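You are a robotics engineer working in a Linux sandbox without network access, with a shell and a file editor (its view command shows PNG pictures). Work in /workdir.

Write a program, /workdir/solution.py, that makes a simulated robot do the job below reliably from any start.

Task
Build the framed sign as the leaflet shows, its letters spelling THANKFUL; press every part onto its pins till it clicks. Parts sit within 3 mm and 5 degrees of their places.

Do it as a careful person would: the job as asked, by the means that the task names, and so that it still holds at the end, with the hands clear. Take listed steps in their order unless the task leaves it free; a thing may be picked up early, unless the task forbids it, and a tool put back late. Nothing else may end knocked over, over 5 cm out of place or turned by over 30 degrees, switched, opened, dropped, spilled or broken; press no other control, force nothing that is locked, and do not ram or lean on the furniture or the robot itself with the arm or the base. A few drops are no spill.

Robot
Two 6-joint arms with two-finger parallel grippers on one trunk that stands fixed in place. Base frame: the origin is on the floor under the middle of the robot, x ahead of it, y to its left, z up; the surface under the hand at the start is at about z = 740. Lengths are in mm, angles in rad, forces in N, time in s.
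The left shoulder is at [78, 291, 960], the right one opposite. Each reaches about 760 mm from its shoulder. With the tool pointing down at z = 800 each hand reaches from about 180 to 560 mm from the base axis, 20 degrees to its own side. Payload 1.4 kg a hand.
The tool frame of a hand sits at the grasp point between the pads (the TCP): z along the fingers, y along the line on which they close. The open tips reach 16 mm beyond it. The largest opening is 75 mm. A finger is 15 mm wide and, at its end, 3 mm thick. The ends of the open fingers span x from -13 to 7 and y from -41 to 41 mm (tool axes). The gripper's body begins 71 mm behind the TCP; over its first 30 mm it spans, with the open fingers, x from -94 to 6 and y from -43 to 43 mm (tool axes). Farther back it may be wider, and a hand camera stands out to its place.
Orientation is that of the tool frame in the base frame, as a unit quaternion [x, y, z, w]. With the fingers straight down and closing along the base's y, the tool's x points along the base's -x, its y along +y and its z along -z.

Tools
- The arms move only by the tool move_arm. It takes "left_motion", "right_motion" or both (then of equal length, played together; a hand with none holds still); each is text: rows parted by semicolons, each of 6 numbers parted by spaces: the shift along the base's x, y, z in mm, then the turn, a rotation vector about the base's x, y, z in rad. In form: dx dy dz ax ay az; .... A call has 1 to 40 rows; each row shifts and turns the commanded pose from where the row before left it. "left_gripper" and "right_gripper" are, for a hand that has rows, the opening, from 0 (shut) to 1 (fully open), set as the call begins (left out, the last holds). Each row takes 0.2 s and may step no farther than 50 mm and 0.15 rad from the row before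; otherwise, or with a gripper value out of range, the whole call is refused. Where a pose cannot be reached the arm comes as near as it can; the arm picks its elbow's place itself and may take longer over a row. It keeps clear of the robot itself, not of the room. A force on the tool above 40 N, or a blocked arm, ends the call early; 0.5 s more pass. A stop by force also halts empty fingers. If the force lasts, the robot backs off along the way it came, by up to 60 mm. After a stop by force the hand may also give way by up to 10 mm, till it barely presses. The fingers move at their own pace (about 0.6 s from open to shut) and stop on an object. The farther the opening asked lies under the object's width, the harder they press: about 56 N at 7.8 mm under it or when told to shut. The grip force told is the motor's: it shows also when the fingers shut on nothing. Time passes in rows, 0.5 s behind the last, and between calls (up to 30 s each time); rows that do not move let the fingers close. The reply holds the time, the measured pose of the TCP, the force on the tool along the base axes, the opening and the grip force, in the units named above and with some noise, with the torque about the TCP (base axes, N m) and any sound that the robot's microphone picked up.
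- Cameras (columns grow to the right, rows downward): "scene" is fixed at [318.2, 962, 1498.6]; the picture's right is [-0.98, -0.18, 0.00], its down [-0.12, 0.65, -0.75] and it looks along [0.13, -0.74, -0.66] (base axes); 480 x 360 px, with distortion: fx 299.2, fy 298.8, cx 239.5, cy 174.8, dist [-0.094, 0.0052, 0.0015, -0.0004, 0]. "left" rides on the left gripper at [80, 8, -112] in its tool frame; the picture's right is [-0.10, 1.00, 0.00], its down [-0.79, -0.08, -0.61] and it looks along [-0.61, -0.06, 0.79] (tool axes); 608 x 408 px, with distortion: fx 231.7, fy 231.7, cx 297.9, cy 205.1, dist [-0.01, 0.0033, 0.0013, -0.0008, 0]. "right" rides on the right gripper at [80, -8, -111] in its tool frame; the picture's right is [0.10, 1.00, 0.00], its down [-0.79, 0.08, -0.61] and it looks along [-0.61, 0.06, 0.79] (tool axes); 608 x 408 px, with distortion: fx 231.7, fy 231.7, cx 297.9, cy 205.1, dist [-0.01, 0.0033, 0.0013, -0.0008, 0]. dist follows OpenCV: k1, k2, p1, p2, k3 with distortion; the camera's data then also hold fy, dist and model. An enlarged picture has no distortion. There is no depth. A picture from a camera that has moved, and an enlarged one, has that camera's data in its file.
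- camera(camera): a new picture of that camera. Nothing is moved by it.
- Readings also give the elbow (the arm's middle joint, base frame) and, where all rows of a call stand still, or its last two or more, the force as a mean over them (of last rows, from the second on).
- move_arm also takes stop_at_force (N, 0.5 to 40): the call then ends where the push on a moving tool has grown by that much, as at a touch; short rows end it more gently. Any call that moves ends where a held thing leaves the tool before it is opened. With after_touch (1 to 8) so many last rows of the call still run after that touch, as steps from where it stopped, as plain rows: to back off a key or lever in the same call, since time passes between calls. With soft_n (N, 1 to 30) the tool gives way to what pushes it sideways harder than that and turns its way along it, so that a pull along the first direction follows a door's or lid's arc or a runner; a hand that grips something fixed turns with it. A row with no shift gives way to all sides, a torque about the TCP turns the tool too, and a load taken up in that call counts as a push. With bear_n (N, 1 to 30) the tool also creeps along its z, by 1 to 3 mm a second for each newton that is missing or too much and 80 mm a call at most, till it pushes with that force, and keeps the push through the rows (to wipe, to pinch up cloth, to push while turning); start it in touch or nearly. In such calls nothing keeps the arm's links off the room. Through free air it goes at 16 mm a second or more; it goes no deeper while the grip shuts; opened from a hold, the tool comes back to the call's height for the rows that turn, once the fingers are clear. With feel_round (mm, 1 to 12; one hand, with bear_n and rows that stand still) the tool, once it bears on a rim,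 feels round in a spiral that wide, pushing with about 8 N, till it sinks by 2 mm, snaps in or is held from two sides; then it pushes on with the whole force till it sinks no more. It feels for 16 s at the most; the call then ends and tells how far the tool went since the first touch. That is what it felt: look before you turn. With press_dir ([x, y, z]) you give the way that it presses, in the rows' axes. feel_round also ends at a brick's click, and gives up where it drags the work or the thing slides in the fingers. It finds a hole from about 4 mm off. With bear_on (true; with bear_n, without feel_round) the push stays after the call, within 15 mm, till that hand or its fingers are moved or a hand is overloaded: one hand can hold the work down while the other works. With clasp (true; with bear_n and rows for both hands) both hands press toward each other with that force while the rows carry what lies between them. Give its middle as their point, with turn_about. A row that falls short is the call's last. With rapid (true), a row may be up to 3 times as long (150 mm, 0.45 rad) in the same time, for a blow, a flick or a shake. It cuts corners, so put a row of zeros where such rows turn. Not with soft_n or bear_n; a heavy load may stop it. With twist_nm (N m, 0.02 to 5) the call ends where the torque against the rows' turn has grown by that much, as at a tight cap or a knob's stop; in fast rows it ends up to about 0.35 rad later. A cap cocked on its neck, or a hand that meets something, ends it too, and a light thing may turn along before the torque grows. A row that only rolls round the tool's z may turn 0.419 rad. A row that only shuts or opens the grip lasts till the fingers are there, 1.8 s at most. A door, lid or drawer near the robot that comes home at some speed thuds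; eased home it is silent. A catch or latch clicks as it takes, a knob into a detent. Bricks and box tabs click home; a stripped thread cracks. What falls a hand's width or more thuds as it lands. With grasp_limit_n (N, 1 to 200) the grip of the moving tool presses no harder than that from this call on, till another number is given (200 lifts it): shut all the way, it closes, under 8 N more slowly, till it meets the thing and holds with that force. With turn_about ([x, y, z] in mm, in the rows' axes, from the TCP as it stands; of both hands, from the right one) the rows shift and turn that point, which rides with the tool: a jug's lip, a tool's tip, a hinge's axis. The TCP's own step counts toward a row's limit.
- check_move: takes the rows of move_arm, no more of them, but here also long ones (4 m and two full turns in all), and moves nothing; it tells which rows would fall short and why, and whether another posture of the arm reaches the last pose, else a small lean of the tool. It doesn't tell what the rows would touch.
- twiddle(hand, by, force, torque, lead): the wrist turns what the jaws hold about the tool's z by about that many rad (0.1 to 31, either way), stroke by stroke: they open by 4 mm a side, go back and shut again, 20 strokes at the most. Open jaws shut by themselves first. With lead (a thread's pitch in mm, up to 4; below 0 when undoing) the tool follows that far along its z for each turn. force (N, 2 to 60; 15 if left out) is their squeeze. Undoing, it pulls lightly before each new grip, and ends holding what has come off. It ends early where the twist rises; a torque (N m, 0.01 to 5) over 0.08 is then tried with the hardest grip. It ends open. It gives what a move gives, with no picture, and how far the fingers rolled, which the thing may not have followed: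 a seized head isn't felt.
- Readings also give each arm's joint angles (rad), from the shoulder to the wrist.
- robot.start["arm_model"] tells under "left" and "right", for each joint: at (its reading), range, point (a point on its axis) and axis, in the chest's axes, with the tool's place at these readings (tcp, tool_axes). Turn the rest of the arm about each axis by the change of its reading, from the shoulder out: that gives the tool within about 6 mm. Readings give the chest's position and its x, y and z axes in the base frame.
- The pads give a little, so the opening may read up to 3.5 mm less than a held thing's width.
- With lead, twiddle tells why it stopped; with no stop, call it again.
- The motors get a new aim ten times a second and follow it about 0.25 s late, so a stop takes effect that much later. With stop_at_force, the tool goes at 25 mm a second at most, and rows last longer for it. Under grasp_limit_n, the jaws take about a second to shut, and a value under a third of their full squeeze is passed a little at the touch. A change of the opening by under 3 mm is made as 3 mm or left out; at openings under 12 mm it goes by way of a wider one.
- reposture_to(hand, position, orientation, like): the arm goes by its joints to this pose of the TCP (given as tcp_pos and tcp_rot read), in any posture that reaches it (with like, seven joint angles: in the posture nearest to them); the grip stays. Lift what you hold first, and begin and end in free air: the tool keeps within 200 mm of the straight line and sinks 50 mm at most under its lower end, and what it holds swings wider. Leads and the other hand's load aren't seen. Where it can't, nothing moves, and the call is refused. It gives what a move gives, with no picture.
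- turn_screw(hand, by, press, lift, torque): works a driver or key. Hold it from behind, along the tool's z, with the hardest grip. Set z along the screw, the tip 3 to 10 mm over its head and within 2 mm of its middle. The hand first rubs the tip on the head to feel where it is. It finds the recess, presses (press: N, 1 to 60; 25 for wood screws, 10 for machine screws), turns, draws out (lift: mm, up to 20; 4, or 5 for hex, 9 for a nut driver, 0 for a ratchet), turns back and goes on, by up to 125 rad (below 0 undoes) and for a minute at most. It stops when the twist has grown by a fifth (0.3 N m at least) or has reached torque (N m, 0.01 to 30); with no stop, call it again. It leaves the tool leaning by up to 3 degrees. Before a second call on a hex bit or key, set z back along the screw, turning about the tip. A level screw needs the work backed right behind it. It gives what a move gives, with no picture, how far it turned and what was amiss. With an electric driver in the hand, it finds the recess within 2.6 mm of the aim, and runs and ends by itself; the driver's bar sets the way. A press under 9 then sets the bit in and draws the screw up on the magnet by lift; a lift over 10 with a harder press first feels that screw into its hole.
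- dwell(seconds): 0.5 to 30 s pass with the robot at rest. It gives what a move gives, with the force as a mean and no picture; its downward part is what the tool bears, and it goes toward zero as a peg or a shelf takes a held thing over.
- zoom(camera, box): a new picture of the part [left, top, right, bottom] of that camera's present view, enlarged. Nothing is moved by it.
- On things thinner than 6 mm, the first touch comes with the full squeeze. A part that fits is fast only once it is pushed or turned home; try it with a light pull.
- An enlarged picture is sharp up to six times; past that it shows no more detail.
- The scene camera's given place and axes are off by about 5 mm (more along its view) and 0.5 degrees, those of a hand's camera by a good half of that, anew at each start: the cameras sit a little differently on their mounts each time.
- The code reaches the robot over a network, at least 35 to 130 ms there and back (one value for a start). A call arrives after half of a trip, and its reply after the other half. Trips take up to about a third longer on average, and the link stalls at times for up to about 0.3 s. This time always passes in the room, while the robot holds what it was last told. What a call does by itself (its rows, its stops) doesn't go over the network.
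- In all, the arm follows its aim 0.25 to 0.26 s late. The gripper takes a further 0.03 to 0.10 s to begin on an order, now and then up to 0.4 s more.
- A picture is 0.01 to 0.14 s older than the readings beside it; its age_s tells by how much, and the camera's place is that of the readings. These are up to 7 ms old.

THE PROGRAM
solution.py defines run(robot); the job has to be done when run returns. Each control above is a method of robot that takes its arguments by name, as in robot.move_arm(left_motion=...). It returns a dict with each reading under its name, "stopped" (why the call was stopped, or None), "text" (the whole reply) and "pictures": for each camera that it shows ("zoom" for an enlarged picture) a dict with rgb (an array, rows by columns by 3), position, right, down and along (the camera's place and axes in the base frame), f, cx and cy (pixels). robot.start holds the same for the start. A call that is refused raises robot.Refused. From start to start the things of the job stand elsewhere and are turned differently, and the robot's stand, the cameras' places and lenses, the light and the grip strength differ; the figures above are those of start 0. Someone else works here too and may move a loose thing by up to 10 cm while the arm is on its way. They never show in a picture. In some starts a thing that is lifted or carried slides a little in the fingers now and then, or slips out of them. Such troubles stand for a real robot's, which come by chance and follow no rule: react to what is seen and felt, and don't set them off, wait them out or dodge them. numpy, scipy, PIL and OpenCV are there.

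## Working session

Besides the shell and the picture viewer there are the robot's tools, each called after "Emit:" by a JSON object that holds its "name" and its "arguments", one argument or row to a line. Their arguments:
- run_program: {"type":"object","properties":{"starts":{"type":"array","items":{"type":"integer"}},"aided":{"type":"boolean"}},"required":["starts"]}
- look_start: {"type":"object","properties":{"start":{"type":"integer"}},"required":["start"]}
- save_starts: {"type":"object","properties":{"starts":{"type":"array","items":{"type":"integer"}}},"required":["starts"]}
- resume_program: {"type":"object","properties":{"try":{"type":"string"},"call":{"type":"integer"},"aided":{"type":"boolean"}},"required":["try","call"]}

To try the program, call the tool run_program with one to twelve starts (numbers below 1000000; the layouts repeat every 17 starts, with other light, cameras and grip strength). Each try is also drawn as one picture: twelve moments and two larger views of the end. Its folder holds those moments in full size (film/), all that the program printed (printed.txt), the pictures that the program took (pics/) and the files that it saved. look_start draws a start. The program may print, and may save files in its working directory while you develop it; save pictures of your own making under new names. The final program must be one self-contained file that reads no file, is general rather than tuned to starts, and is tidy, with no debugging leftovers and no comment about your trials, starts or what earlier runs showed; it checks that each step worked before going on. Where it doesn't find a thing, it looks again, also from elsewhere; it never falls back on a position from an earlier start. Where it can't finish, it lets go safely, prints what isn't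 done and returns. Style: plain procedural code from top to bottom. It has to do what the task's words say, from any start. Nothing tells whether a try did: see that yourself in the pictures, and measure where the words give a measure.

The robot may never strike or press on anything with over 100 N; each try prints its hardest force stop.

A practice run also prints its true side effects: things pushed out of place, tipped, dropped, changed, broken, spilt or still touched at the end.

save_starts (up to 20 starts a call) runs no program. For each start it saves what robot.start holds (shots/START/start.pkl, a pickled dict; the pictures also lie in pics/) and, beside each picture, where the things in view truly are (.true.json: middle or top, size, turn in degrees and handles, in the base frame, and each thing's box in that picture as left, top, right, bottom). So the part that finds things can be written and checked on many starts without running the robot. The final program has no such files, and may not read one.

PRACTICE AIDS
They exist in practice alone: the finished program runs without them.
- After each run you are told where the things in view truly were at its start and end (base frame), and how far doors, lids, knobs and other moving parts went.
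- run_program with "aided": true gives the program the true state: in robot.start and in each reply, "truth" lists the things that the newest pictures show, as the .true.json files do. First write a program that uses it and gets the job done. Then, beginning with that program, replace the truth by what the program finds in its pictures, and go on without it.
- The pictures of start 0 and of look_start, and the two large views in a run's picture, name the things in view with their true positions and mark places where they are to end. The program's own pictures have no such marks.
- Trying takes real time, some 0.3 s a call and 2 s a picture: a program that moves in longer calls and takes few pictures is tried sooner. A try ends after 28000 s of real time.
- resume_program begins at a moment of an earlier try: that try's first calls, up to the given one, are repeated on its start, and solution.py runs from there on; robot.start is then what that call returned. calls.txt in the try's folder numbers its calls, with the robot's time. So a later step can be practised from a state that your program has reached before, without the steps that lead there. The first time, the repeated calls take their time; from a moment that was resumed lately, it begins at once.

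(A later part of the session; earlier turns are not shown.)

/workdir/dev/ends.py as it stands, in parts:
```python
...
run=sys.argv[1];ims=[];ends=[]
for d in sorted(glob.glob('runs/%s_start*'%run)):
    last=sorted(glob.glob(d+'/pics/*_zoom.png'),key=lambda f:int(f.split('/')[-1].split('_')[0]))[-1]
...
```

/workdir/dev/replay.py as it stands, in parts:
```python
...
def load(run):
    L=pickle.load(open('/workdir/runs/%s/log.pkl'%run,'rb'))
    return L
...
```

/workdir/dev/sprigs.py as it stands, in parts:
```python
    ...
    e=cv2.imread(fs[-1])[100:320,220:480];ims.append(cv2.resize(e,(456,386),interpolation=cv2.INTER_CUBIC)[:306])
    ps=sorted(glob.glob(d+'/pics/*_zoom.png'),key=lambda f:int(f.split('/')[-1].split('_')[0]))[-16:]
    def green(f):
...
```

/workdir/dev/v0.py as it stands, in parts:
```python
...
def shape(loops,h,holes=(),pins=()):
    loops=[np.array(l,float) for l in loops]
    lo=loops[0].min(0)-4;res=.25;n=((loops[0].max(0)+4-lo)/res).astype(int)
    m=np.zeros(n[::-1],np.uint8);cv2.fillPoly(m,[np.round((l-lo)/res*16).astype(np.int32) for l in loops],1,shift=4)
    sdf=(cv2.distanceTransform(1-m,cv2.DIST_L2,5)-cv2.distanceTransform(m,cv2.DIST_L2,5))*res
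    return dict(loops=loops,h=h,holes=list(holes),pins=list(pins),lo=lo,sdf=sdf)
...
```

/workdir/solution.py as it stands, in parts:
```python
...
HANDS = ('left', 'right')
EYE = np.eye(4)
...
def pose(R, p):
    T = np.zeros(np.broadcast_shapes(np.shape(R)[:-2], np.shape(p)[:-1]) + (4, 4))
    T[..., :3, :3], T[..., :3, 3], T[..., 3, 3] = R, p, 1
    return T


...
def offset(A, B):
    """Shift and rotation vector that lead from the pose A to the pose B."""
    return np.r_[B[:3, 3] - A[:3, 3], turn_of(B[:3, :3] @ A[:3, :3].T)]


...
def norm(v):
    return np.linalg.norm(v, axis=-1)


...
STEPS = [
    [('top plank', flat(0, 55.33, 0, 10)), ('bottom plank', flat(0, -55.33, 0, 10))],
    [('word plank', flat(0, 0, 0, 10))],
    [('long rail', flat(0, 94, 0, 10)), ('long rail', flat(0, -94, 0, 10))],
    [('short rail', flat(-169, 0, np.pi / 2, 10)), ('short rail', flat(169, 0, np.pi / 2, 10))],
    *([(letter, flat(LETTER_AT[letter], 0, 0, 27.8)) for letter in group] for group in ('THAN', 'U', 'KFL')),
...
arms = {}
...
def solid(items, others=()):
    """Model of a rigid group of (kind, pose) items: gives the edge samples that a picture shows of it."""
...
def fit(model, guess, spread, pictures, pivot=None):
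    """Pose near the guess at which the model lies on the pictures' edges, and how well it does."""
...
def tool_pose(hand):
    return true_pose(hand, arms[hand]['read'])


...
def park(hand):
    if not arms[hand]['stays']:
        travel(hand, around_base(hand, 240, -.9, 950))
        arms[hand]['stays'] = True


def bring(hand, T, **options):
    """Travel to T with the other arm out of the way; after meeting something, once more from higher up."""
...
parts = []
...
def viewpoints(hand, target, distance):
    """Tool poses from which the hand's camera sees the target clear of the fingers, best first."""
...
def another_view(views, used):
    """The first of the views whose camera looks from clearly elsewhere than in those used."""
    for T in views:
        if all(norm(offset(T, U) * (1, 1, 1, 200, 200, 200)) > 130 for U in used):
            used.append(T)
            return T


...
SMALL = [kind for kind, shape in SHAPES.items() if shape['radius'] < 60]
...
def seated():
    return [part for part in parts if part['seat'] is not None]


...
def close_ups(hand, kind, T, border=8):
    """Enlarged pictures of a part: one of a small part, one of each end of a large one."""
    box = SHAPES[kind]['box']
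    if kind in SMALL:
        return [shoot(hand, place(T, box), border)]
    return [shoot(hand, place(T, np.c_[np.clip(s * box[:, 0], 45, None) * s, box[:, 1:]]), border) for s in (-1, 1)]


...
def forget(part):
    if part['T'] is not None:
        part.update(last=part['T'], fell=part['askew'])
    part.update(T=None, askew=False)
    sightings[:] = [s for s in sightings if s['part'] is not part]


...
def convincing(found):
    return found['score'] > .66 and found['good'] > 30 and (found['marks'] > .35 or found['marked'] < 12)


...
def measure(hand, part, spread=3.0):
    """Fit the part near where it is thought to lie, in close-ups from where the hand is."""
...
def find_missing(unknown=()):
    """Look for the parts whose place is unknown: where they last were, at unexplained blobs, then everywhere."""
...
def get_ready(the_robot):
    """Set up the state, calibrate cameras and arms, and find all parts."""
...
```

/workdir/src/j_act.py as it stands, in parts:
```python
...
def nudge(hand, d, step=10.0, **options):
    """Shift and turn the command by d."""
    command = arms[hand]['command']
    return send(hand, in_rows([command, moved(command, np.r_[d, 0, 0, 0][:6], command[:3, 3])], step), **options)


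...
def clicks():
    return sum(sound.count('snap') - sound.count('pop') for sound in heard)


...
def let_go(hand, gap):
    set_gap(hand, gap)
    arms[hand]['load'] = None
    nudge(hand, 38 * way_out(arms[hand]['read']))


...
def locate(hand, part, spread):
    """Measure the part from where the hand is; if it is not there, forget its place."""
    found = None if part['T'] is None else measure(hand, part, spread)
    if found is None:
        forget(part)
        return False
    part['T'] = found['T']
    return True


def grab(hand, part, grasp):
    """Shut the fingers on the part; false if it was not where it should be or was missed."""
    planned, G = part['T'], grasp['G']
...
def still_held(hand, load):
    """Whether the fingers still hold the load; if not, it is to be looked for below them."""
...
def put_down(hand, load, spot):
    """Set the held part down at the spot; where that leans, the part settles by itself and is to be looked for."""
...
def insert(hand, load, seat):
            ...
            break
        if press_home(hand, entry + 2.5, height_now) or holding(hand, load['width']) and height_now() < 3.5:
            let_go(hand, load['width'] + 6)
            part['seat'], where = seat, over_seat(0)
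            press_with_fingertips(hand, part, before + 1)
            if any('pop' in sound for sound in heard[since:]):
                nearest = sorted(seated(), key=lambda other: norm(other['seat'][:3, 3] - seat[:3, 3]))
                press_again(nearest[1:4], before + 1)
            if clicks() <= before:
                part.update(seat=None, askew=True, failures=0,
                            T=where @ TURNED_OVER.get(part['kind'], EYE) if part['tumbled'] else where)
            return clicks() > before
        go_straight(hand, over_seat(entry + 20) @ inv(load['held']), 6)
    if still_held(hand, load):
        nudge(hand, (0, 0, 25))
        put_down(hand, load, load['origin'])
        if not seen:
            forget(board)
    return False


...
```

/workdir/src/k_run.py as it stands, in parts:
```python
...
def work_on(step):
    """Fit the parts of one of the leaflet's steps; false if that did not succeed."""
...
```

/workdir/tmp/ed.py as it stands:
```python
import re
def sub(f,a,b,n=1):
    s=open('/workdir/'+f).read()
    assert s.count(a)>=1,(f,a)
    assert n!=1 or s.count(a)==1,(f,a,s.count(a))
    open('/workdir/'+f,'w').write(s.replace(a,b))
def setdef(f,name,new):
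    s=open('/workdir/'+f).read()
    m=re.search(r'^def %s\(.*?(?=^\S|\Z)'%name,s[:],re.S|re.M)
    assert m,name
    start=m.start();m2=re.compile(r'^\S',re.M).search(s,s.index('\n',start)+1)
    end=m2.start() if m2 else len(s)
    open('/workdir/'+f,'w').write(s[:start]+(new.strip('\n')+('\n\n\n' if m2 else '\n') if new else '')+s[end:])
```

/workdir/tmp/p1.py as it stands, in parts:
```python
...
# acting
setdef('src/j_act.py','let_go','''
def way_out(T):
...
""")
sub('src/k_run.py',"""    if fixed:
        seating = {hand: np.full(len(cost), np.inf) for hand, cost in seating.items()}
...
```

View /workdir/tmp/m.png

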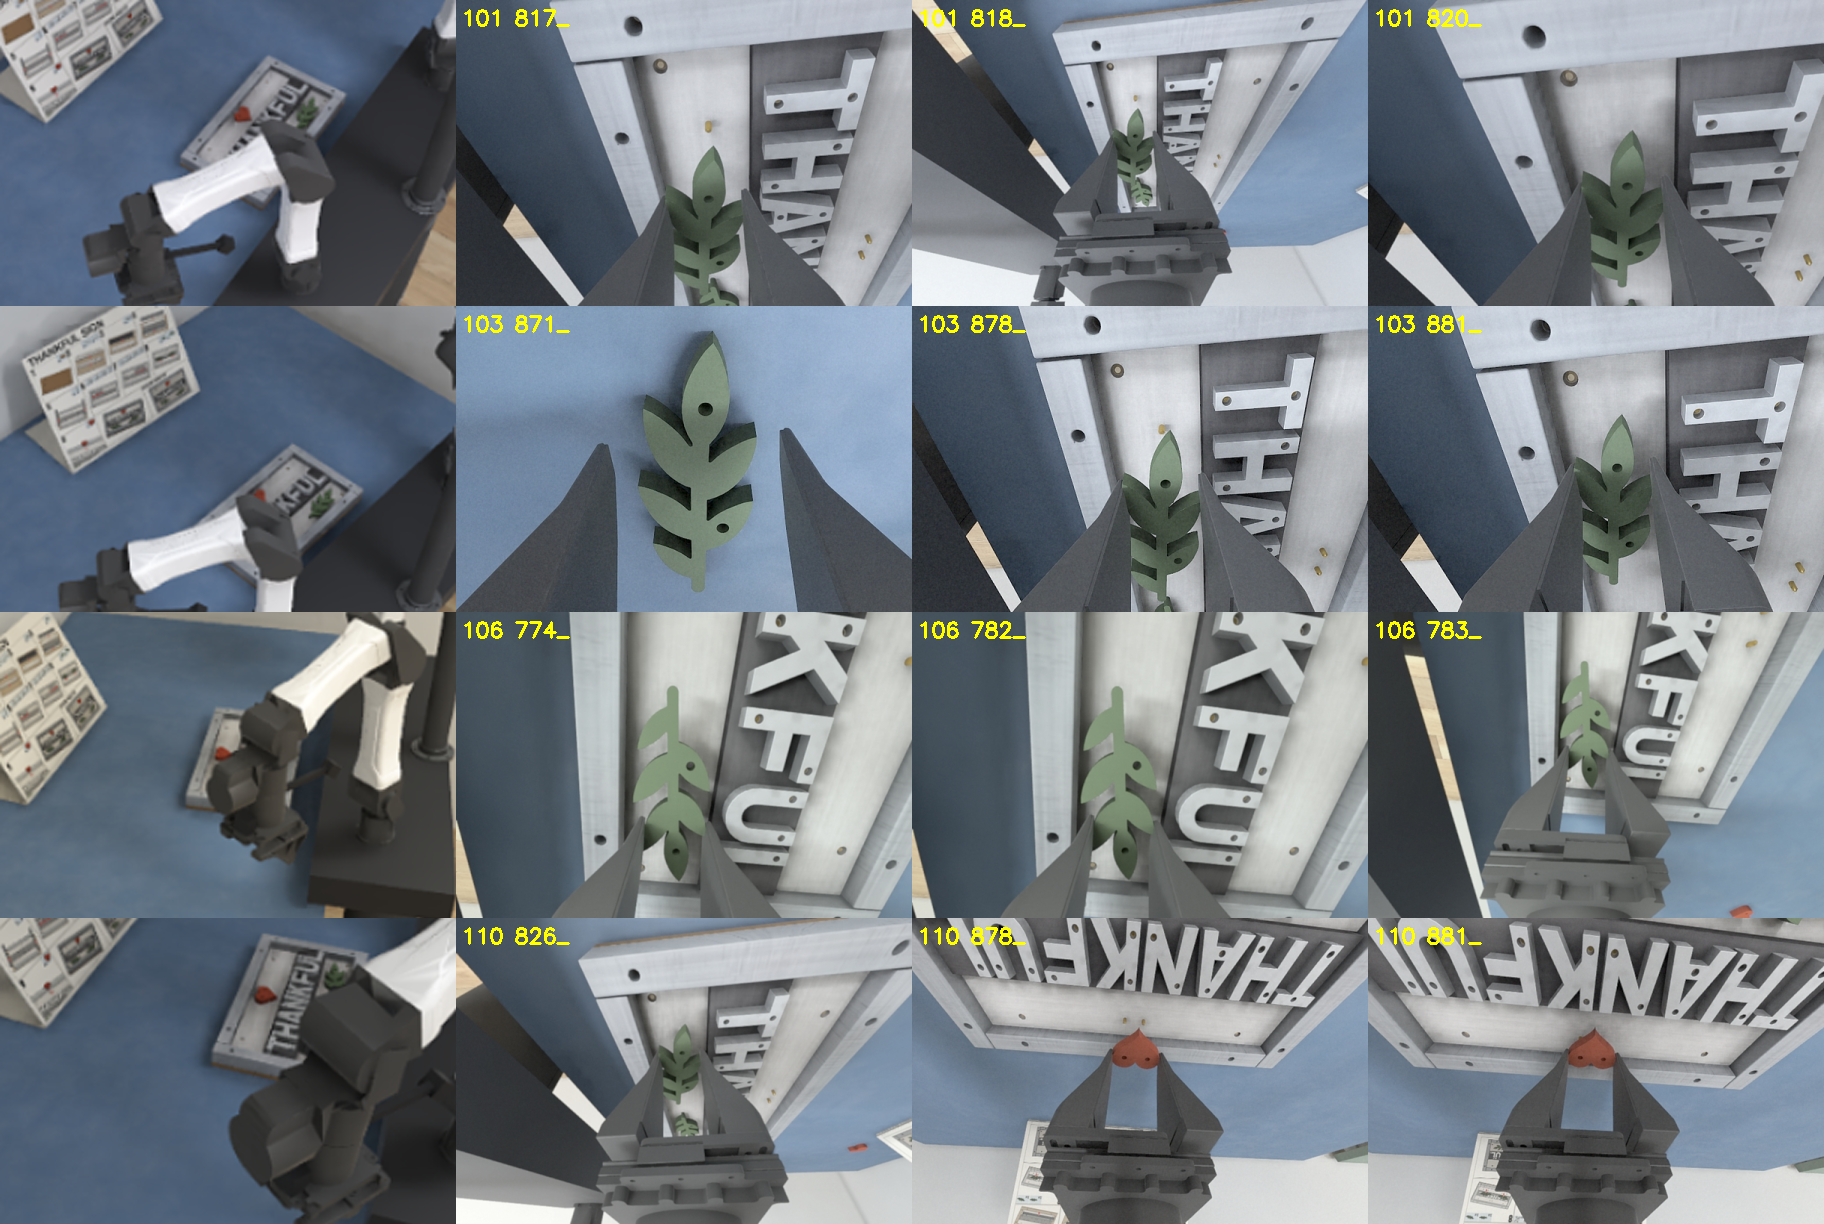

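```bash
cd /workdir; cat > tmp/e.py <<'P'
from ed import sub,setdef
sub('src/j_act.py', """        return True
    load['part'].update(last=tool_pose(hand) @ load['held'], fell=True, tumbled=True)
""", """        return True
    print('Slipped out of the fingers:', load['part']['kind'])
    load['part'].update(last=tool_pose(hand) @ load['held'], fell=True, tumbled=True)
""")
sub('src/j_act.py', """        return True
    let_go(hand, grasp['opening'])
    forget(part)
""", """        return True
    print('Missed by the fingers:', part['kind'])
    let_go(hand, grasp['opening'])
    forget(part)
""")
sub('src/j_act.py', """            if clicks() <= before:
                part.update(""", """            if clicks() <= before:
                print('Did not click:', part['kind'])
                part.update(""")
sub('src/j_act.py', """    if still_held(hand, load):
        nudge(hand, (0, 0, 25))
        put_down(""", """    if still_held(hand, load):
        print('Put back for another try:', part['kind'])
        nudge(hand, (0, 0, 25))
        put_down(""")
setdef('src/k_run.py','run','''
def seen_on_seat(hand, part, board):
    """Whether a close-up shows the part within 3 mm and 5 degrees of its seat on the board at the given pose."""
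    kind, T = part['kind'], board @ part['seat']
    others = [(other['kind'], board @ other['seat']) for other in seated() if other is not part]
    found = fit(solid([(kind, EYE)], others), T, [2, 2, 1, .01, .01, .06], close_ups(hand, kind, T))
    miss = offset(T, found['T'])
    return convincing(found) and norm(miss[:3]) < 3 and norm(miss[3:]) < np.radians(5)


def look_over():
    """Look at the sign from several sides; gives the letters and ornaments that were not seen on their seats."""
    board, used = parts[0], []
    doubtful = [part for part in seated() if part['kind'] in SMALL]
    for hand in HANDS * 2:
        view = another_view(viewpoints(hand, board['T'][:3, 3], 280), used)
        if doubtful and view is not None:
            bring(hand, view, gap=0)
            found = measure(hand, board, 4)
            doubtful = [part for part in doubtful if found is None or not seen_on_seat(hand, part, found['T'])]
    return doubtful


def run(the_robot):
    faults = []
    try:
        if get_ready(the_robot) and all(work_on(step) for step in STEPS):
            faults += ['not seen in its place: ' + part['kind'] for part in look_over()]
    except Exception as error:
        faults.append('stopped early: ' + repr(error))
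    for hand, arm in arms.items():
        if arm['load'] is not None:
            put_down(hand, arm['load'], arm['load']['origin'])
        park(hand)
    faults += ['not fitted: ' + part['kind'] for part in parts[1:] if part['seat'] is None]
    if clicks() < len(seated()):
        faults.append('a fitted part has come loose again')
    print('Not done; ' + '; '.join(faults) if faults else 'The sign is built, and all its parts have clicked home.')
''')
P
(cd tmp; python e.py); cat src/[a-y]_*.py > solution.py; python -c "import solution" && cp solution.py tmp/clean_031.py; awk 'length>120' solution.py; tail -45 solution.py; cat runs/030_start100/pics/875_zoom.json
```

```text
            load = pick_up(plan['hand'], plan['part'], plan['grasp'])
            plan['part']['failures'] += load is None or not insert(plan['hand'], load, plan['seat'])
        else:
            part = min(choices, key=lambda c: distance_to_shoulder(c[0]['T']) + 40 * c[0]['failures'])[0]
            make_way(part, board_room(), [])
    return False


def seen_on_seat(hand, part, board):
    """Whether a close-up shows the part within 3 mm and 5 degrees of its seat on the board at the given pose."""
    kind, T = part['kind'], board @ part['seat']
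    others = [(other['kind'], board @ other['seat']) for other in seated() if other is not part]
    found = fit(solid([(kind, EYE)], others), T, [2, 2, 1, .01, .01, .06], close_ups(hand, kind, T))
    miss = offset(T, found['T'])
    return convincing(found) and norm(miss[:3]) < 3 and norm(miss[3:]) < np.radians(5)


def look_over():
    """Look at the sign from several sides; gives the letters and ornaments that were not seen on their seats."""
    board, used = parts[0], []
    doubtful = [part for part in seated() if part['kind'] in SMALL]
    for hand in HANDS * 2:
        view = another_view(viewpoints(hand, board['T'][:3, 3], 280), used)
        if doubtful and view is not None:
            bring(hand, view, gap=0)
            found = measure(hand, board, 4)
            doubtful = [part for part in doubtful if found is None or not seen_on_seat(hand, part, found['T'])]
    return doubtful


def run(the_robot):
    faults = []
    try:
        if get_ready(the_robot) and all(work_on(step) for step in STEPS):
            faults += ['not seen in its place: ' + part['kind'] for part in look_over()]
    except Exception as error:
        faults.append('stopped early: ' + repr(error))
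    for hand, arm in arms.items():
        if arm['load'] is not None:
            put_down(hand, arm['load'], arm['load']['origin'])
        park(hand)
    faults += ['not fitted: ' + part['kind'] for part in parts[1:] if part['seat'] is None]
    if clicks() < len(seated()):
        faults.append('a fitted part has come loose again')
    print('Not done; ' + '; '.join(faults) if faults else 'The sign is built, and all its parts have clicked home.')
{"position": [313.3, -34.5, 905.7], "right": [-0.1438, 0.9891, 0.0296], "down": [0.7563, 0.0905, 0.6478], "along": [0.6381, 0.1156, -0.7612], "f": 229.9, "cx": 296.9, "cy": 206.8, "age_s": 0.023}
```

```bash
cd /workdir; cat > tmp/e.py <<'P'
from ed import sub,setdef
sub('src/k_run.py', """        if get_ready(the_robot) and all(work_on(step) for step in STEPS):
""", """        if get_ready(the_robot) and all(work_on(step) for step in STEPS) and find_missing():
""")
P
(cd tmp; python e.py); cat src/[a-y]_*.py > solution.py; python -c "import solution" && cp solution.py tmp/clean_031.py
```

```text
(no output)
```

Emit:
{"name": "run_program", "arguments": {
  "starts": [112,113,114,115,116,117,118,119,120,121,122,123]
}}

```text
start 112: the program ran to its end; ended at 1262 s after 916 calls; force stops 0; side effects: none; picture: runs/031_start112/film.png
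truly, at the start (base frame, mm): sign board middle [500.0, -100.0, 751.0], turned -90.0 degrees; two-pin plank middle [580.0, 280.0, 749.0], turned -92.0 degrees; four-pin plank middle [772.0, 299.0, 749.0], turned -110.0 degrees; word plank middle [679.0, -88.0, 753.0], turned -83.0 degrees; long frame rail middle [364.0, 372.0, 753.0], turned 98.0 degrees; long frame rail middle [461.0, 353.0, 753.0], turned 98.0 degrees; short frame rail middle [267.0, -161.0, 753.0], turned -140.0 degrees; short frame rail middle [522.0, -429.0, 753.0], turned -2.0 degrees; t-shaped letter middle [454.0, -374.0, 745.0], turned -48.0 degrees; h-shaped letter middle [490.0, -595.0, 745.0], turned -3.0 degrees; a-shaped letter middle [363.0, -660.0, 745.0], turned -67.0 degrees; n-shaped letter middle [587.0, -556.0, 745.0], turned -40.0 degrees; k-shaped letter middle [355.0, -351.0, 745.0], turned -26.0 degrees; f-shaped letter middle [238.0, -537.0, 745.0], turned -11.0 degrees; u-shaped letter middle [731.0, -371.0, 745.0], turned -121.0 degrees; l-shaped letter middle [724.0, -440.0, 745.0], turned -73.0 degrees
truly, at the end (base frame, mm): sign board middle [335.0, -34.0, 751.0], turned -90.0 degrees; two-pin plank middle [391.0, -34.0, 759.0], turned -90.0 degrees; four-pin plank middle [280.0, -35.0, 759.0], turned -90.0 degrees; word plank middle [335.0, -34.0, 763.0], turned -90.0 degrees; long frame rail middle [241.0, -35.0, 764.0], turned -90.0 degrees; long frame rail middle [429.0, -34.0, 764.0], turned -90.0 degrees; short frame rail middle [336.0, -203.0, 764.0], turned 90.0 degrees; short frame rail middle [335.0, 135.0, 764.0], turned 90.0 degrees; t-shaped letter middle [335.0, 99.0, 774.0], turned -90.0 degrees; h-shaped letter middle [335.0, 61.0, 774.0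], turned 90.0 degrees; a-shaped letter middle [335.0, 23.0, 774.0], turned -90.0 degrees; n-shaped letter middle [335.0, -15.0, 774.0], turned 90.0 degrees; k-shaped letter middle [335.0, -53.0, 774.0], turned -90.0 degrees; f-shaped letter middle [336.0, -91.0, 774.0], turned -90.0 degrees; u-shaped letter middle [336.0, -129.0, 774.0], turned -89.0 degrees; l-shaped letter middle [336.0, -167.0, 774.0], turned -90.0 degrees
The sign is built, and all its parts have clicked home.

start 113: the program ran to its end; ended at 1241 s after 884 calls; force stops 0; side effects: none; picture: runs/031_start113/film.png
truly, at the start (base frame, mm): sign board middle [519.0, 109.0, 751.0], turned -90.0 degrees; two-pin plank middle [565.0, 510.0, 749.0], turned -93.0 degrees; four-pin plank middle [718.0, 490.0, 749.0], turned -103.0 degrees; word plank middle [700.0, 61.0, 753.0], turned -84.0 degrees; long frame rail middle [256.0, 366.0, 753.0], turned 108.0 degrees; long frame rail middle [473.0, 563.0, 753.0], turned -93.0 degrees; short frame rail middle [435.0, -109.0, 753.0], turned -93.0 degrees; short frame rail middle [641.0, -414.0, 753.0], turned 5.0 degrees; t-shaped letter middle [291.0, -249.0, 745.0], turned -86.0 degrees; h-shaped letter middle [426.0, -520.0, 745.0], turned -141.0 degrees; a-shaped letter middle [682.0, -156.0, 745.0], turned 66.0 degrees; n-shaped letter middle [321.0, 62.0, 745.0], turned 116.0 degrees; k-shaped letter middle [777.0, -233.0, 745.0], turned 112.0 degrees; f-shaped letter middle [608.0, -150.0, 745.0], turned -166.0 degrees; u-shaped letter middle [370.0, -314.0, 745.0], turned -52.0 degrees; l-shaped letter middle [542.0, -303.0, 745.0], turned 15.0 degrees
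truly, at the end (base frame, mm): sign board middle [334.0, -33.0, 751.0], turned -90.0 degrees; two-pin plank middle [389.0, -34.0, 759.0], turned -90.0 degrees; four-pin plank middle [278.0, -33.0, 759.0], turned -90.0 degrees; word plank middle [334.0, -33.0, 763.0], turned -90.0 degrees; long frame rail middle [428.0, -34.0, 764.0], turned 90.0 degrees; long frame rail middle [240.0, -33.0, 764.0], turned 90.0 degrees; short frame rail middle [333.0, -202.0, 764.0], turned -90.0 degrees; short frame rail middle [334.0, 136.0, 764.0], turned 90.0 degrees; t-shaped letter middle [334.0, 100.0, 774.0], turned -90.0 degrees; h-shaped letter middle [334.0, 62.0, 774.0], turned -90.0 degrees; a-shaped letter middle [334.0, 24.0, 774.0], turned -90.0 degrees; n-shaped letter middle [334.0, -14.0, 774.0], turned 90.0 degrees; k-shaped letter middle [334.0, -52.0, 774.0], turned -90.0 degrees; f-shaped letter middle [334.0, -90.0, 774.0], turned -91.0 degrees; u-shaped letter middle [334.0, -128.0, 774.0], turned -90.0 degrees; l-shaped letter middle [333.0, -166.0, 774.0], turned -90.0 degrees
The sign is built, and all its parts have clicked home.

start 114: the program ran to its end; ended at 1116 s after 814 calls; force stops 0; side effects: none; picture: runs/031_start114/film.png
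truly, at the start (base frame, mm): sign board middle [508.0, 95.0, 751.0], turned -89.0 degrees; two-pin plank middle [269.0, 464.0, 749.0], turned 105.0 degrees; four-pin plank middle [725.0, 459.0, 749.0], turned -85.0 degrees; word plank middle [666.0, 98.0, 753.0], turned -89.0 degrees; long frame rail middle [392.0, 456.0, 753.0], turned -87.0 degrees; long frame rail middle [462.0, 492.0, 753.0], turned -85.0 degrees; short frame rail middle [687.0, -328.0, 753.0], turned -4.0 degrees; short frame rail middle [546.0, -284.0, 753.0], turned -1.0 degrees; t-shaped letter middle [374.0, -144.0, 745.0], turned 26.0 degrees; h-shaped letter middle [386.0, -300.0, 745.0], turned -131.0 degrees; a-shaped letter middle [619.0, -251.0, 745.0], turned -106.0 degrees; n-shaped letter middle [291.0, -118.0, 745.0], turned 134.0 degrees; k-shaped letter middle [290.0, -510.0, 745.0], turned -136.0 degrees; f-shaped letter middle [447.0, -163.0, 745.0], turned 142.0 degrees; u-shaped letter middle [348.0, -18.0, 745.0], turned 126.0 degrees; l-shaped letter middle [639.0, -552.0, 745.0], turned 147.0 degrees
truly, at the end (base frame, mm): sign board middle [337.0, -31.0, 751.0], turned -89.0 degrees; two-pin plank middle [393.0, -30.0, 759.0], turned -89.0 degrees; four-pin plank middle [282.0, -32.0, 759.0], turned -89.0 degrees; word plank middle [337.0, -31.0, 763.0], turned -89.0 degrees; long frame rail middle [243.0, -33.0, 764.0], turned 91.0 degrees; long frame rail middle [431.0, -30.0, 764.0], turned 91.0 degrees; short frame rail middle [335.0, 138.0, 764.0], turned -89.0 degrees; short frame rail middle [340.0, -200.0, 764.0], turned -89.0 degrees; t-shaped letter middle [335.0, 102.0, 774.0], turned -89.0 degrees; h-shaped letter middle [336.0, 64.0, 774.0],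 turned -89.0 degrees; a-shaped letter middle [337.0, 26.0, 774.0], turned -89.0 degrees; n-shaped letter middle [337.0, -12.0, 774.0], turned -89.0 degrees; k-shaped letter middle [338.0, -50.0, 774.0], turned -89.0 degrees; u-shaped letter middle [339.0, -126.0, 774.0], turned -89.0 degrees; l-shaped letter middle [339.0, -164.0, 774.0], turned -89.0 degrees; olive sprig middle [281.0, 53.0, 766.0], turned -90.0 degrees
Missed by the fingers: bottom plank
The sign is built, and all its parts have clicked home.

start 115: the program ran to its end; ended at 1226 s after 928 calls; force stops 0; side effects: none; picture: runs/031_start115/film.png
truly, at the start (base frame, mm): sign board middle [370.0, 132.0, 751.0], turned 168.0 degrees; two-pin plank middle [585.0, 520.0, 749.0], turned -91.0 degrees; four-pin plank middle [677.0, 517.0, 749.0], turned 97.0 degrees; word plank middle [635.0, 137.0, 753.0], turned -93.0 degrees; long frame rail middle [412.0, 524.0, 753.0], turned -93.0 degrees; long frame rail middle [318.0, 504.0, 753.0], turned -77.0 degrees; short frame rail middle [545.0, -215.0, 753.0], turned -5.0 degrees; short frame rail middle [596.0, -199.0, 753.0], turned 0.0 degrees; t-shaped letter middle [383.0, -121.0, 745.0], turned -161.0 degrees; h-shaped letter middle [671.0, -209.0, 745.0], turned 0.0 degrees; a-shaped letter middle [474.0, -351.0, 745.0], turned -107.0 degrees; n-shaped letter middle [292.0, -142.0, 745.0], turned 61.0 degrees; k-shaped letter middle [660.0, -483.0, 745.0], turned 110.0 degrees; f-shaped letter middle [720.0, -303.0, 745.0], turned 99.0 degrees; u-shaped letter middle [423.0, -215.0, 745.0], turned -109.0 degrees; l-shaped letter middle [360.0, -298.0, 745.0], turned -10.0 degrees
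truly, at the end (base frame, mm): sign board middle [336.0, -34.0, 751.0], turned 90.0 degrees; two-pin plank middle [281.0, -35.0, 759.0], turned 90.0 degrees; four-pin plank middle [392.0, -34.0, 759.0], turned 90.0 degrees; word plank middle [336.0, -34.0, 763.0], turned 90.0 degrees; long frame rail middle [242.0, -35.0, 764.0], turned 90.0 degrees; long frame rail middle [430.0, -34.0, 764.0], turned 90.0 degrees; short frame rail middle [336.0, -203.0, 764.0], turned 90.0 degrees; short frame rail middle [336.0, 135.0, 764.0], turned -90.0 degrees; t-shaped letter middle [336.0, -167.0, 774.0], turned 90.0 degrees; h-shaped letter middle [336.0, -129.0, 774.0], turned 90.0 degrees; a-shaped letter middle [336.0, -91.0, 774.0], turned 90.0 degrees; n-shaped letter middle [336.0, -53.0, 774.0], turned 90.0 degrees; k-shaped letter middle [336.0, -16.0, 774.0], turned 90.0 degrees; f-shaped letter middle [336.0, 23.0, 774.0], turned 90.0 degrees; u-shaped letter middle [336.0, 61.0, 774.0], turned 90.0 degrees; olive sprig middle [392.0, -120.0, 766.0], turned 90.0 degrees
The sign is built, and all its parts have clicked home.

start 116: the program ran to its end; ended at 1301 s after 911 calls; force stops 0; side effects: none; picture: runs/031_start116/film.png
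truly, at the start (base frame, mm): sign board middle [432.0, -5.0, 751.0], turned 8.0 degrees; two-pin plank middle [542.0, 403.0, 749.0], turned -88.0 degrees; four-pin plank middle [638.0, 369.0, 749.0], turned -96.0 degrees; word plank middle [688.0, 6.0, 753.0], turned -91.0 degrees; long frame rail middle [246.0, 506.0, 753.0], turned -107.0 degrees; long frame rail middle [458.0, 342.0, 753.0], turned -95.0 degrees; short frame rail middle [542.0, -290.0, 753.0], turned -11.0 degrees; short frame rail middle [610.0, -348.0, 753.0], turned -1.0 degrees; t-shaped letter middle [729.0, -390.0, 745.0], turned 119.0 degrees; h-shaped letter middle [424.0, -176.0, 745.0], turned 119.0 degrees; a-shaped letter middle [439.0, -416.0, 745.0], turned 176.0 degrees; n-shaped letter middle [418.0, -271.0, 745.0], turned 53.0 degrees; k-shaped letter middle [438.0, -547.0, 745.0], turned -166.0 degrees; f-shaped letter middle [636.0, -514.0, 745.0], turned -99.0 degrees; u-shaped letter middle [348.0, -191.0, 745.0], turned 167.0 degrees; l-shaped letter middle [770.0, -302.0, 745.0], turned 4.0 degrees
truly, at the end (base frame, mm): sign board middle [341.0, -32.0, 751.0], turned 88.0 degrees; two-pin plank middle [286.0, -31.0, 759.0], turned 88.0 degrees; four-pin plank middle [396.0, -34.0, 759.0], turned 88.0 degrees; word plank middle [341.0, -32.0, 763.0], turned 88.0 degrees; long frame rail middle [247.0, -30.0, 764.0], turned 88.0 degrees; long frame rail middle [435.0, -35.0, 764.0], turned 88.0 degrees; short frame rail middle [336.0, -201.0, 764.0], turned 88.0 degrees; short frame rail middle [346.0, 136.0, 764.0], turned 89.0 degrees; t-shaped letter middle [337.0, -165.0, 774.0], turned 88.0 degrees; h-shaped letter middle [338.0, -127.0, 774.0], turned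 -92.0 degrees; a-shaped letter middle [339.0, -89.0, 774.0], turned 88.0 degrees; n-shaped letter middle [341.0, -51.0, 774.0], turned 88.0 degrees; k-shaped letter middle [342.0, -14.0, 774.0], turned 89.0 degrees; f-shaped letter middle [343.0, 25.0, 774.0], turned 89.0 degrees; u-shaped letter middle [344.0, 62.0, 774.0], turned 89.0 degrees; l-shaped letter middle [345.0, 100.0, 774.0], turned 88.0 degrees
Slipped out of the fingers: left sprig
The sign is built, and all its parts have clicked home.

start 117: the program ran to its end; ended at 1240 s after 961 calls; force stops 0; side effects: none; picture: runs/031_start117/film.png
truly, at the start (base frame, mm): sign board middle [501.0, 7.0, 751.0], turned -92.0 degrees; two-pin plank middle [538.0, 385.0, 749.0], turned -94.0 degrees; four-pin plank middle [679.0, 461.0, 749.0], turned 79.0 degrees; word plank middle [668.0, -11.0, 753.0], turned -91.0 degrees; long frame rail middle [261.0, 363.0, 753.0], turned -100.0 degrees; long frame rail middle [473.0, 396.0, 753.0], turned -89.0 degrees; short frame rail middle [528.0, -346.0, 753.0], turned 2.0 degrees; short frame rail middle [585.0, -332.0, 753.0], turned 7.0 degrees; t-shaped letter middle [300.0, -397.0, 745.0], turned -91.0 degrees; h-shaped letter middle [662.0, -223.0, 745.0], turned 10.0 degrees; a-shaped letter middle [515.0, -500.0, 745.0], turned 51.0 degrees; n-shaped letter middle [647.0, -401.0, 745.0], turned 84.0 degrees; k-shaped letter middle [769.0, -325.0, 745.0], turned -89.0 degrees; f-shaped letter middle [368.0, -431.0, 745.0], turned 176.0 degrees; u-shaped letter middle [329.0, -41.0, 745.0], turned -55.0 degrees; l-shaped letter middle [342.0, -208.0, 745.0], turned -52.0 degrees
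truly, at the end (base frame, mm): sign board middle [339.0, -34.0, 751.0], turned -89.0 degrees; two-pin plank middle [394.0, -33.0, 759.0], turned -89.0 degrees; four-pin plank middle [283.0, -35.0, 759.0], turned -89.0 degrees; word plank middle [339.0, -34.0, 763.0], turned -89.0 degrees; long frame rail middle [433.0, -33.0, 764.0], turned 91.0 degrees; long frame rail middle [245.0, -35.0, 764.0], turned 91.0 degrees; short frame rail middle [340.0, -203.0, 764.0], turned -89.0 degrees; short frame rail middle [337.0, 135.0, 764.0], turned 91.0 degrees; t-shaped letter middle [337.0, 99.0, 774.0], turned -89.0 degrees; h-shaped letter middle [338.0, 61.0, 774.0], turned 90.0 degrees; a-shaped letter middle [338.0, 23.0, 774.0], turned -89.0 degrees; n-shaped letter middle [338.0, -15.0, 774.0], turned 91.0 degrees; k-shaped letter middle [339.0, -53.0, 774.0], turned -89.0 degrees; f-shaped letter middle [339.0, -91.0, 774.0], turned -89.0 degrees; u-shaped letter middle [340.0, -129.0, 774.0], turned -89.0 degrees; l-shaped letter middle [340.0, -167.0, 774.0], turned -89.0 degrees
Slipped out of the fingers: right sprig
The sign is built, and all its parts have clicked home.

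start 118: the program ran to its end; ended at 1149 s after 849 calls; force stops 0; side effects: none; picture: runs/031_start118/film.png
truly, at the start (base frame, mm): sign board middle [505.0, 8.0, 751.0], turned -92.0 degrees; two-pin plank middle [552.0, 365.0, 749.0], turned -87.0 degrees; four-pin plank middle [637.0, 415.0, 749.0], turned -89.0 degrees; word plank middle [676.0, 9.0, 753.0], turned -92.0 degrees; long frame rail middle [262.0, 210.0, 753.0], turned -112.0 degrees; long frame rail middle [311.0, 533.0, 753.0], turned 175.0 degrees; short frame rail middle [564.0, -307.0, 753.0], turned -1.0 degrees; short frame rail middle [611.0, -325.0, 753.0], turned 0.0 degrees; t-shaped letter middle [284.0, 4.0, 745.0], turned -89.0 degrees; h-shaped letter middle [662.0, -488.0, 745.0], turned -69.0 degrees; a-shaped letter middle [335.0, -104.0, 745.0], turned 25.0 degrees; n-shaped letter middle [689.0, -290.0, 745.0], turned -128.0 degrees; k-shaped letter middle [262.0, -409.0, 745.0], turned 123.0 degrees; f-shaped letter middle [776.0, -324.0, 745.0], turned -42.0 degrees; u-shaped letter middle [441.0, -278.0, 745.0], turned -176.0 degrees; l-shaped letter middle [502.0, -352.0, 745.0], turned 97.0 degrees
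truly, at the end (base frame, mm): sign board middle [335.0, -35.0, 751.0], turned -90.0 degrees; two-pin plank middle [390.0, -35.0, 759.0], turned -90.0 degrees; four-pin plank middle [279.0, -35.0, 759.0], turned -90.0 degrees; word plank middle [335.0, -35.0, 763.0], turned -90.0 degrees; long frame rail middle [429.0, -35.0, 764.0], turned -90.0 degrees; long frame rail middle [241.0, -36.0, 764.0], turned 90.0 degrees; short frame rail middle [335.0, -204.0, 764.0], turned 90.0 degrees; short frame rail middle [334.0, 134.0, 764.0], turned -90.0 degrees; t-shaped letter middle [334.0, 98.0, 774.0], turned -89.0 degrees; h-shaped letter middle [334.0, 60.0, 774.0], turned 90.0 degrees; a-shaped letter middle [335.0, 22.0, 774.0], turned -90.0 degrees; n-shaped letter middle [335.0, -16.0, 774.0], turned -90.0 degrees; k-shaped letter middle [335.0, -54.0, 774.0], turned -90.0 degrees; f-shaped letter middle [335.0, -92.0, 774.0], turned -89.0 degrees; u-shaped letter middle [335.0, -130.0, 774.0], turned -90.0 degrees; l-shaped letter middle [335.0, -168.0, 774.0], turned -90.0 degrees
The sign is built, and all its parts have clicked home.

start 119: the program ran to its end; ended at 1175 s after 849 calls; force stops 0; side effects: none; picture: runs/031_start119/film.png
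truly, at the start (base frame, mm): sign board middle [358.0, 26.0, 751.0], turned -1.0 degrees; two-pin plank middle [548.0, 325.0, 749.0], turned -97.0 degrees; four-pin plank middle [648.0, 372.0, 749.0], turned -93.0 degrees; word plank middle [640.0, -32.0, 753.0], turned -108.0 degrees; long frame rail middle [437.0, 464.0, 753.0], turned -86.0 degrees; long frame rail middle [309.0, 489.0, 753.0], turned 104.0 degrees; short frame rail middle [549.0, -345.0, 753.0], turned 0.0 degrees; short frame rail middle [717.0, -265.0, 753.0], turned -80.0 degrees; t-shaped letter middle [600.0, -600.0, 745.0], turned -89.0 degrees; h-shaped letter middle [380.0, -345.0, 745.0], turned 124.0 degrees; a-shaped letter middle [439.0, -165.0, 745.0], turned -146.0 degrees; n-shaped letter middle [211.0, -279.0, 745.0], turned 139.0 degrees; k-shaped letter middle [281.0, -133.0, 745.0], turned -164.0 degrees; f-shaped letter middle [323.0, -211.0, 745.0], turned 89.0 degrees; u-shaped letter middle [668.0, -470.0, 745.0], turned -36.0 degrees; l-shaped letter middle [805.0, -347.0, 745.0], turned -86.0 degrees
truly, at the end (base frame, mm): sign board middle [334.0, -35.0, 751.0], turned -90.0 degrees; two-pin plank middle [389.0, -35.0, 759.0], turned -90.0 degrees; four-pin plank middle [279.0, -35.0, 759.0], turned -90.0 degrees; word plank middle [334.0, -35.0, 763.0], turned -90.0 degrees; long frame rail middle [240.0, -35.0, 764.0], turned 90.0 degrees; long frame rail middle [428.0, -35.0, 764.0], turned -90.0 degrees; short frame rail middle [333.0, -204.0, 764.0], turned -90.0 degrees; short frame rail middle [335.0, 134.0, 764.0], turned -90.0 degrees; h-shaped letter middle [334.0, 60.0, 774.0], turned -90.0 degrees; a-shaped letter middle [334.0, 22.0, 774.0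], turned -90.0 degrees; n-shaped letter middle [334.0, -16.0, 774.0], turned -90.0 degrees; k-shaped letter middle [334.0, -54.0, 774.0], turned -90.0 degrees; f-shaped letter middle [334.0, -92.0, 774.0], turned -90.0 degrees; u-shaped letter middle [334.0, -130.0, 774.0], turned -90.0 degrees; l-shaped letter middle [334.0, -168.0, 774.0], turned -90.0 degrees; olive sprig middle [279.0, 50.0, 766.0], turned -90.0 degrees
The sign is built, and all its parts have clicked home.

start 120: the program ran to its end; ended at 1341 s after 954 calls; force stops 0; side effects: none; picture: runs/031_start120/film.png
truly, at the start (base frame, mm): sign board middle [511.0, 42.0, 751.0], turned -89.0 degrees; two-pin plank middle [546.0, 417.0, 749.0], turned -88.0 degrees; four-pin plank middle [749.0, 490.0, 749.0], turned 77.0 degrees; word plank middle [686.0, 112.0, 753.0], turned -96.0 degrees; long frame rail middle [410.0, 497.0, 753.0], turned -90.0 degrees; long frame rail middle [224.0, 307.0, 753.0], turned 110.0 degrees; short frame rail middle [558.0, -275.0, 753.0], turned 0.0 degrees; short frame rail middle [711.0, -332.0, 753.0], turned 95.0 degrees; t-shaped letter middle [659.0, -400.0, 745.0], turned -89.0 degrees; h-shaped letter middle [680.0, -175.0, 745.0], turned 174.0 degrees; a-shaped letter middle [371.0, -411.0, 745.0], turned 49.0 degrees; n-shaped letter middle [266.0, -142.0, 745.0], turned 64.0 degrees; k-shaped letter middle [418.0, -231.0, 745.0], turned -67.0 degrees; f-shaped letter middle [705.0, -506.0, 745.0], turned 156.0 degrees; u-shaped letter middle [290.0, 102.0, 745.0], turned -73.0 degrees; l-shaped letter middle [321.0, -240.0, 745.0], turned 74.0 degrees
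truly, at the end (base frame, mm): sign board middle [336.0, -32.0, 751.0], turned -88.0 degrees; two-pin plank middle [391.0, -30.0, 759.0], turned -88.0 degrees; four-pin plank middle [281.0, -33.0, 759.0], turned -88.0 degrees; word plank middle [336.0, -32.0, 763.0], turned -88.0 degrees; long frame rail middle [242.0, -35.0, 764.0], turned 92.0 degrees; long frame rail middle [430.0, -29.0, 764.0], turned 92.0 degrees; short frame rail middle [341.0, -201.0, 764.0], turned -88.0 degrees; short frame rail middle [331.0, 137.0, 764.0], turned 92.0 degrees; t-shaped letter middle [332.0, 101.0, 774.0], turned -89.0 degrees; h-shaped letter middle [333.0, 63.0, 774.0], turned -88.0 degrees; a-shaped letter middle [334.0, 25.0, 774.0], turned -88.0 degrees; n-shaped letter middle [335.0, -13.0, 774.0], turned 92.0 degrees; k-shaped letter middle [337.0, -50.0, 774.0], turned -88.0 degrees; f-shaped letter middle [338.0, -89.0, 774.0], turned -88.0 degrees; u-shaped letter middle [339.0, -127.0, 774.0], turned -88.0 degrees; l-shaped letter middle [340.0, -165.0, 774.0], turned -88.0 degrees
The sign is built, and all its parts have clicked home.

start 121: the program ran to its end; ended at 1127 s after 844 calls; force stops 0; side effects: none; picture: runs/031_start121/film.png
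truly, at the start (base frame, mm): sign board middle [428.0, 130.0, 751.0], turned -3.0 degrees; two-pin plank middle [561.0, 451.0, 749.0], turned -88.0 degrees; four-pin plank middle [672.0, 467.0, 749.0], turned -91.0 degrees; word plank middle [676.0, 115.0, 753.0], turned -90.0 degrees; long frame rail middle [285.0, 540.0, 753.0], turned 65.0 degrees; long frame rail middle [422.0, 535.0, 753.0], turned -99.0 degrees; short frame rail middle [481.0, -119.0, 753.0], turned 35.0 degrees; short frame rail middle [605.0, -221.0, 753.0], turned -5.0 degrees; t-shaped letter middle [304.0, -221.0, 745.0], turned -15.0 degrees; h-shaped letter middle [295.0, -295.0, 745.0], turned 163.0 degrees; a-shaped letter middle [613.0, -41.0, 745.0], turned -175.0 degrees; n-shaped letter middle [679.0, -299.0, 745.0], turned 19.0 degrees; k-shaped letter middle [556.0, -542.0, 745.0], turned 157.0 degrees; f-shaped letter middle [482.0, -458.0, 745.0], turned 121.0 degrees; u-shaped letter middle [307.0, -104.0, 745.0], turned 114.0 degrees; l-shaped letter middle [467.0, -355.0, 745.0], turned -150.0 degrees
truly, at the end (base frame, mm): sign board middle [340.0, -33.0, 751.0], turned -89.0 degrees; two-pin plank middle [395.0, -32.0, 759.0], turned -89.0 degrees; four-pin plank middle [285.0, -34.0, 759.0], turned -89.0 degrees; word plank middle [340.0, -33.0, 763.0], turned -89.0 degrees; long frame rail middle [434.0, -32.0, 764.0], turned -89.0 degrees; long frame rail middle [246.0, -34.0, 764.0], turned 91.0 degrees; short frame rail middle [342.0, -202.0, 764.0], turned 91.0 degrees; short frame rail middle [338.0, 136.0, 764.0], turned -89.0 degrees; t-shaped letter middle [338.0, 100.0, 774.0], turned -89.0 degrees; h-shaped letter middle [339.0, 62.0, 774.0],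 turned -89.0 degrees; a-shaped letter middle [339.0, 24.0, 774.0], turned -89.0 degrees; n-shaped letter middle [340.0, -14.0, 774.0], turned 91.0 degrees; k-shaped letter middle [340.0, -52.0, 774.0], turned -89.0 degrees; f-shaped letter middle [341.0, -90.0, 774.0], turned -89.0 degrees; u-shaped letter middle [341.0, -128.0, 774.0], turned -88.0 degrees; l-shaped letter middle [342.0, -166.0, 774.0], turned -89.0 degrees
The sign is built, and all its parts have clicked home.

start 122: the program ran to its end; ended at 1246 s after 923 calls; force stops 0; side effects: none; picture: runs/031_start122/film.png
truly, at the start (base frame, mm): sign board middle [442.0, 19.0, 751.0], turned -88.0 degrees; two-pin plank middle [605.0, 375.0, 749.0], turned -90.0 degrees; four-pin plank middle [739.0, 396.0, 749.0], turned 87.0 degrees; word plank middle [735.0, -70.0, 753.0], turned -91.0 degrees; long frame rail middle [273.0, 279.0, 753.0], turned 91.0 degrees; long frame rail middle [534.0, 399.0, 753.0], turned -86.0 degrees; short frame rail middle [608.0, -325.0, 753.0], turned 0.0 degrees; short frame rail middle [667.0, -350.0, 753.0], turned 0.0 degrees; t-shaped letter middle [661.0, -202.0, 745.0], turned -130.0 degrees; h-shaped letter middle [591.0, -492.0, 745.0], turned 135.0 degrees; a-shaped letter middle [524.0, -237.0, 745.0], turned 24.0 degrees; n-shaped letter middle [597.0, 21.0, 745.0], turned 126.0 degrees; k-shaped letter middle [338.0, -253.0, 745.0], turned 28.0 degrees; f-shaped letter middle [544.0, -379.0, 745.0], turned 135.0 degrees; u-shaped letter middle [434.0, -376.0, 745.0], turned -17.0 degrees; l-shaped letter middle [407.0, -285.0, 745.0], turned 119.0 degrees
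truly, at the end (base frame, mm): sign board middle [341.0, -27.0, 751.0], turned -87.0 degrees; two-pin plank middle [396.0, -24.0, 759.0], turned -87.0 degrees; four-pin plank middle [286.0, -30.0, 759.0], turned -87.0 degrees; word plank middle [341.0, -27.0, 763.0], turned -87.0 degrees; long frame rail middle [435.0, -22.0, 764.0], turned -87.0 degrees; long frame rail middle [247.0, -32.0, 764.0], turned 93.0 degrees; short frame rail middle [349.0, -196.0, 764.0], turned -87.0 degrees; short frame rail middle [333.0, 142.0, 764.0], turned 93.0 degrees; t-shaped letter middle [335.0, 106.0, 774.0], turned -87.0 degrees; h-shaped letter middle [336.0, 68.0, 774.0], turned -87.0 degrees; a-shaped letter middle [338.0, 30.0, 774.0], turned -87.0 degrees; n-shaped letter middle [340.0, -8.0, 774.0], turned 93.0 degrees; k-shaped letter middle [342.0, -46.0, 774.0], turned -87.0 degrees; f-shaped letter middle [344.0, -84.0, 774.0], turned -87.0 degrees; u-shaped letter middle [346.0, -122.0, 774.0], turned -87.0 degrees; l-shaped letter middle [347.0, -160.0, 774.0], turned -87.0 degrees
The sign is built, and all its parts have clicked home.

start 123: the program ran to its end; ended at 1119 s after 855 calls; force stops 0; side effects: none; picture: runs/031_start123/film.png
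truly, at the start (base frame, mm): sign board middle [514.0, -48.0, 751.0], turned -88.0 degrees; two-pin plank middle [283.0, 355.0, 749.0], turned -93.0 degrees; four-pin plank middle [559.0, 323.0, 749.0], turned -91.0 degrees; word plank middle [670.0, -50.0, 753.0], turned -90.0 degrees; long frame rail middle [397.0, 437.0, 753.0], turned -95.0 degrees; long frame rail middle [470.0, 400.0, 753.0], turned -86.0 degrees; short frame rail middle [560.0, -389.0, 753.0], turned 1.0 degrees; short frame rail middle [742.0, -315.0, 753.0], turned -60.0 degrees; t-shaped letter middle [493.0, -431.0, 745.0], turned -126.0 degrees; h-shaped letter middle [339.0, -644.0, 745.0], turned 67.0 degrees; a-shaped letter middle [319.0, -396.0, 745.0], turned 160.0 degrees; n-shaped letter middle [340.0, -68.0, 745.0], turned -105.0 degrees; k-shaped letter middle [330.0, -218.0, 745.0], turned 80.0 degrees; f-shaped letter middle [402.0, -437.0, 745.0], turned -65.0 degrees; u-shaped letter middle [462.0, -315.0, 745.0], turned 61.0 degrees; l-shaped letter middle [310.0, -303.0, 745.0], turned 161.0 degrees
truly, at the end (base frame, mm): sign board middle [338.0, -33.0, 751.0], turned -89.0 degrees; two-pin plank middle [393.0, -32.0, 759.0], turned -89.0 degrees; four-pin plank middle [283.0, -34.0, 759.0], turned -89.0 degrees; word plank middle [338.0, -33.0, 763.0], turned -89.0 degrees; long frame rail middle [244.0, -34.0, 764.0], turned 91.0 degrees; long frame rail middle [432.0, -31.0, 764.0], turned 91.0 degrees; short frame rail middle [341.0, -202.0, 764.0], turned -89.0 degrees; short frame rail middle [335.0, 136.0, 764.0], turned -89.0 degrees; t-shaped letter middle [336.0, 100.0, 774.0], turned -90.0 degrees; h-shaped letter middle [337.0, 62.0, 774.0],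 turned -89.0 degrees; a-shaped letter middle [337.0, 24.0, 774.0], turned -89.0 degrees; n-shaped letter middle [338.0, -14.0, 774.0], turned -89.0 degrees; k-shaped letter middle [338.0, -51.0, 774.0], turned -89.0 degrees; f-shaped letter middle [339.0, -90.0, 774.0], turned -89.0 degrees; u-shaped letter middle [340.0, -128.0, 774.0], turned -88.0 degrees; l-shaped letter middle [340.0, -166.0, 774.0], turned -89.0 degrees
The sign is built, and all its parts have clicked home.
```

```bash
cd /workdir; cat > dev/ends2.py <<'P'
"""The closing look of each try: the two close-ups of the sign's ends, joined in one top view."""
import sys,glob,json,cv2,numpy as np
run=sys.argv[1];ims=[]
for d in sorted(glob.glob('runs/%s_start*'%run)):
    ps=sorted(glob.glob(d+'/pics/*_zoom.png'),key=lambda f:int(f.split('/')[-1].split('_')[0]))
    J=[json.load(open(f[:-3]+'json')) for f in ps]
    same=[i for i,j in enumerate(J) if np.linalg.norm(np.subtract(j['position'],J[-1]['position']))<2 and i>len(J)-20]
    views=[];i=len(J)-1
    while len(views)<5:
        grp=[k for k in range(max(i-14,0),i+1) if np.linalg.norm(np.subtract(J[k]['position'],J[i]['position']))<2]
        views.append(grp);i=grp[0]-1
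        if len(grp)==13:break
    grp=views[-1] if len(views[-1])==13 else views[0]
    print(d,'views',[len(v) for v in views])
    X=np.stack(np.meshgrid(np.arange(190,490,.8)[::-1],np.arange(-260,190,.8)[::-1],[775.],indexing='ij'),-1)[:,:,0]
    out=np.zeros(X.shape,np.uint8)
    for k in grp[:2]:
        j=J[k];Y=(X-j['position'])@np.array([j['right'],j['down'],j['along']]).T
        uv=(Y[...,:2]/Y[...,2:]*j['f']+(j['cx'],j['cy'])).astype(np.float32)
        im=cv2.imread(ps[k]);v=cv2.remap(im,uv,None,cv2.INTER_LINEAR);ok=cv2.remap(np.ones(im.shape[:2],np.uint8),uv,None,cv2.INTER_NEAREST)>0
        ok=cv2.erode(np.uint8(ok),np.ones((3,3)))>0;out[ok]=v[ok]
    out=(255*(out/255)**.75).astype(np.uint8);cv2.putText(out,d.split('start')[1],(5,25),0,.8,(0,255,255),2);ims.append(out)
n=3;ims+=[0*ims[0]]*(-len(ims)%n)
cv2.imwrite('tmp/m.png',np.vstack([np.hstack(ims[i:i+n]) for i in range(0,len(ims),n)]))
P
python dev/ends2.py 031
```

```text
runs/031_start112 views [13]
runs/031_start113 views [13]
runs/031_start114 views [4, 13]
runs/031_start115 views [13]
runs/031_start116 views [13]
runs/031_start117 views [4, 13]
runs/031_start118 views [13]
runs/031_start119 views [13]
runs/031_start120 views [4, 13]
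runs/031_start121 views [4, 13]
runs/031_start122 views [4, 13]
runs/031_start123 views [13]
```

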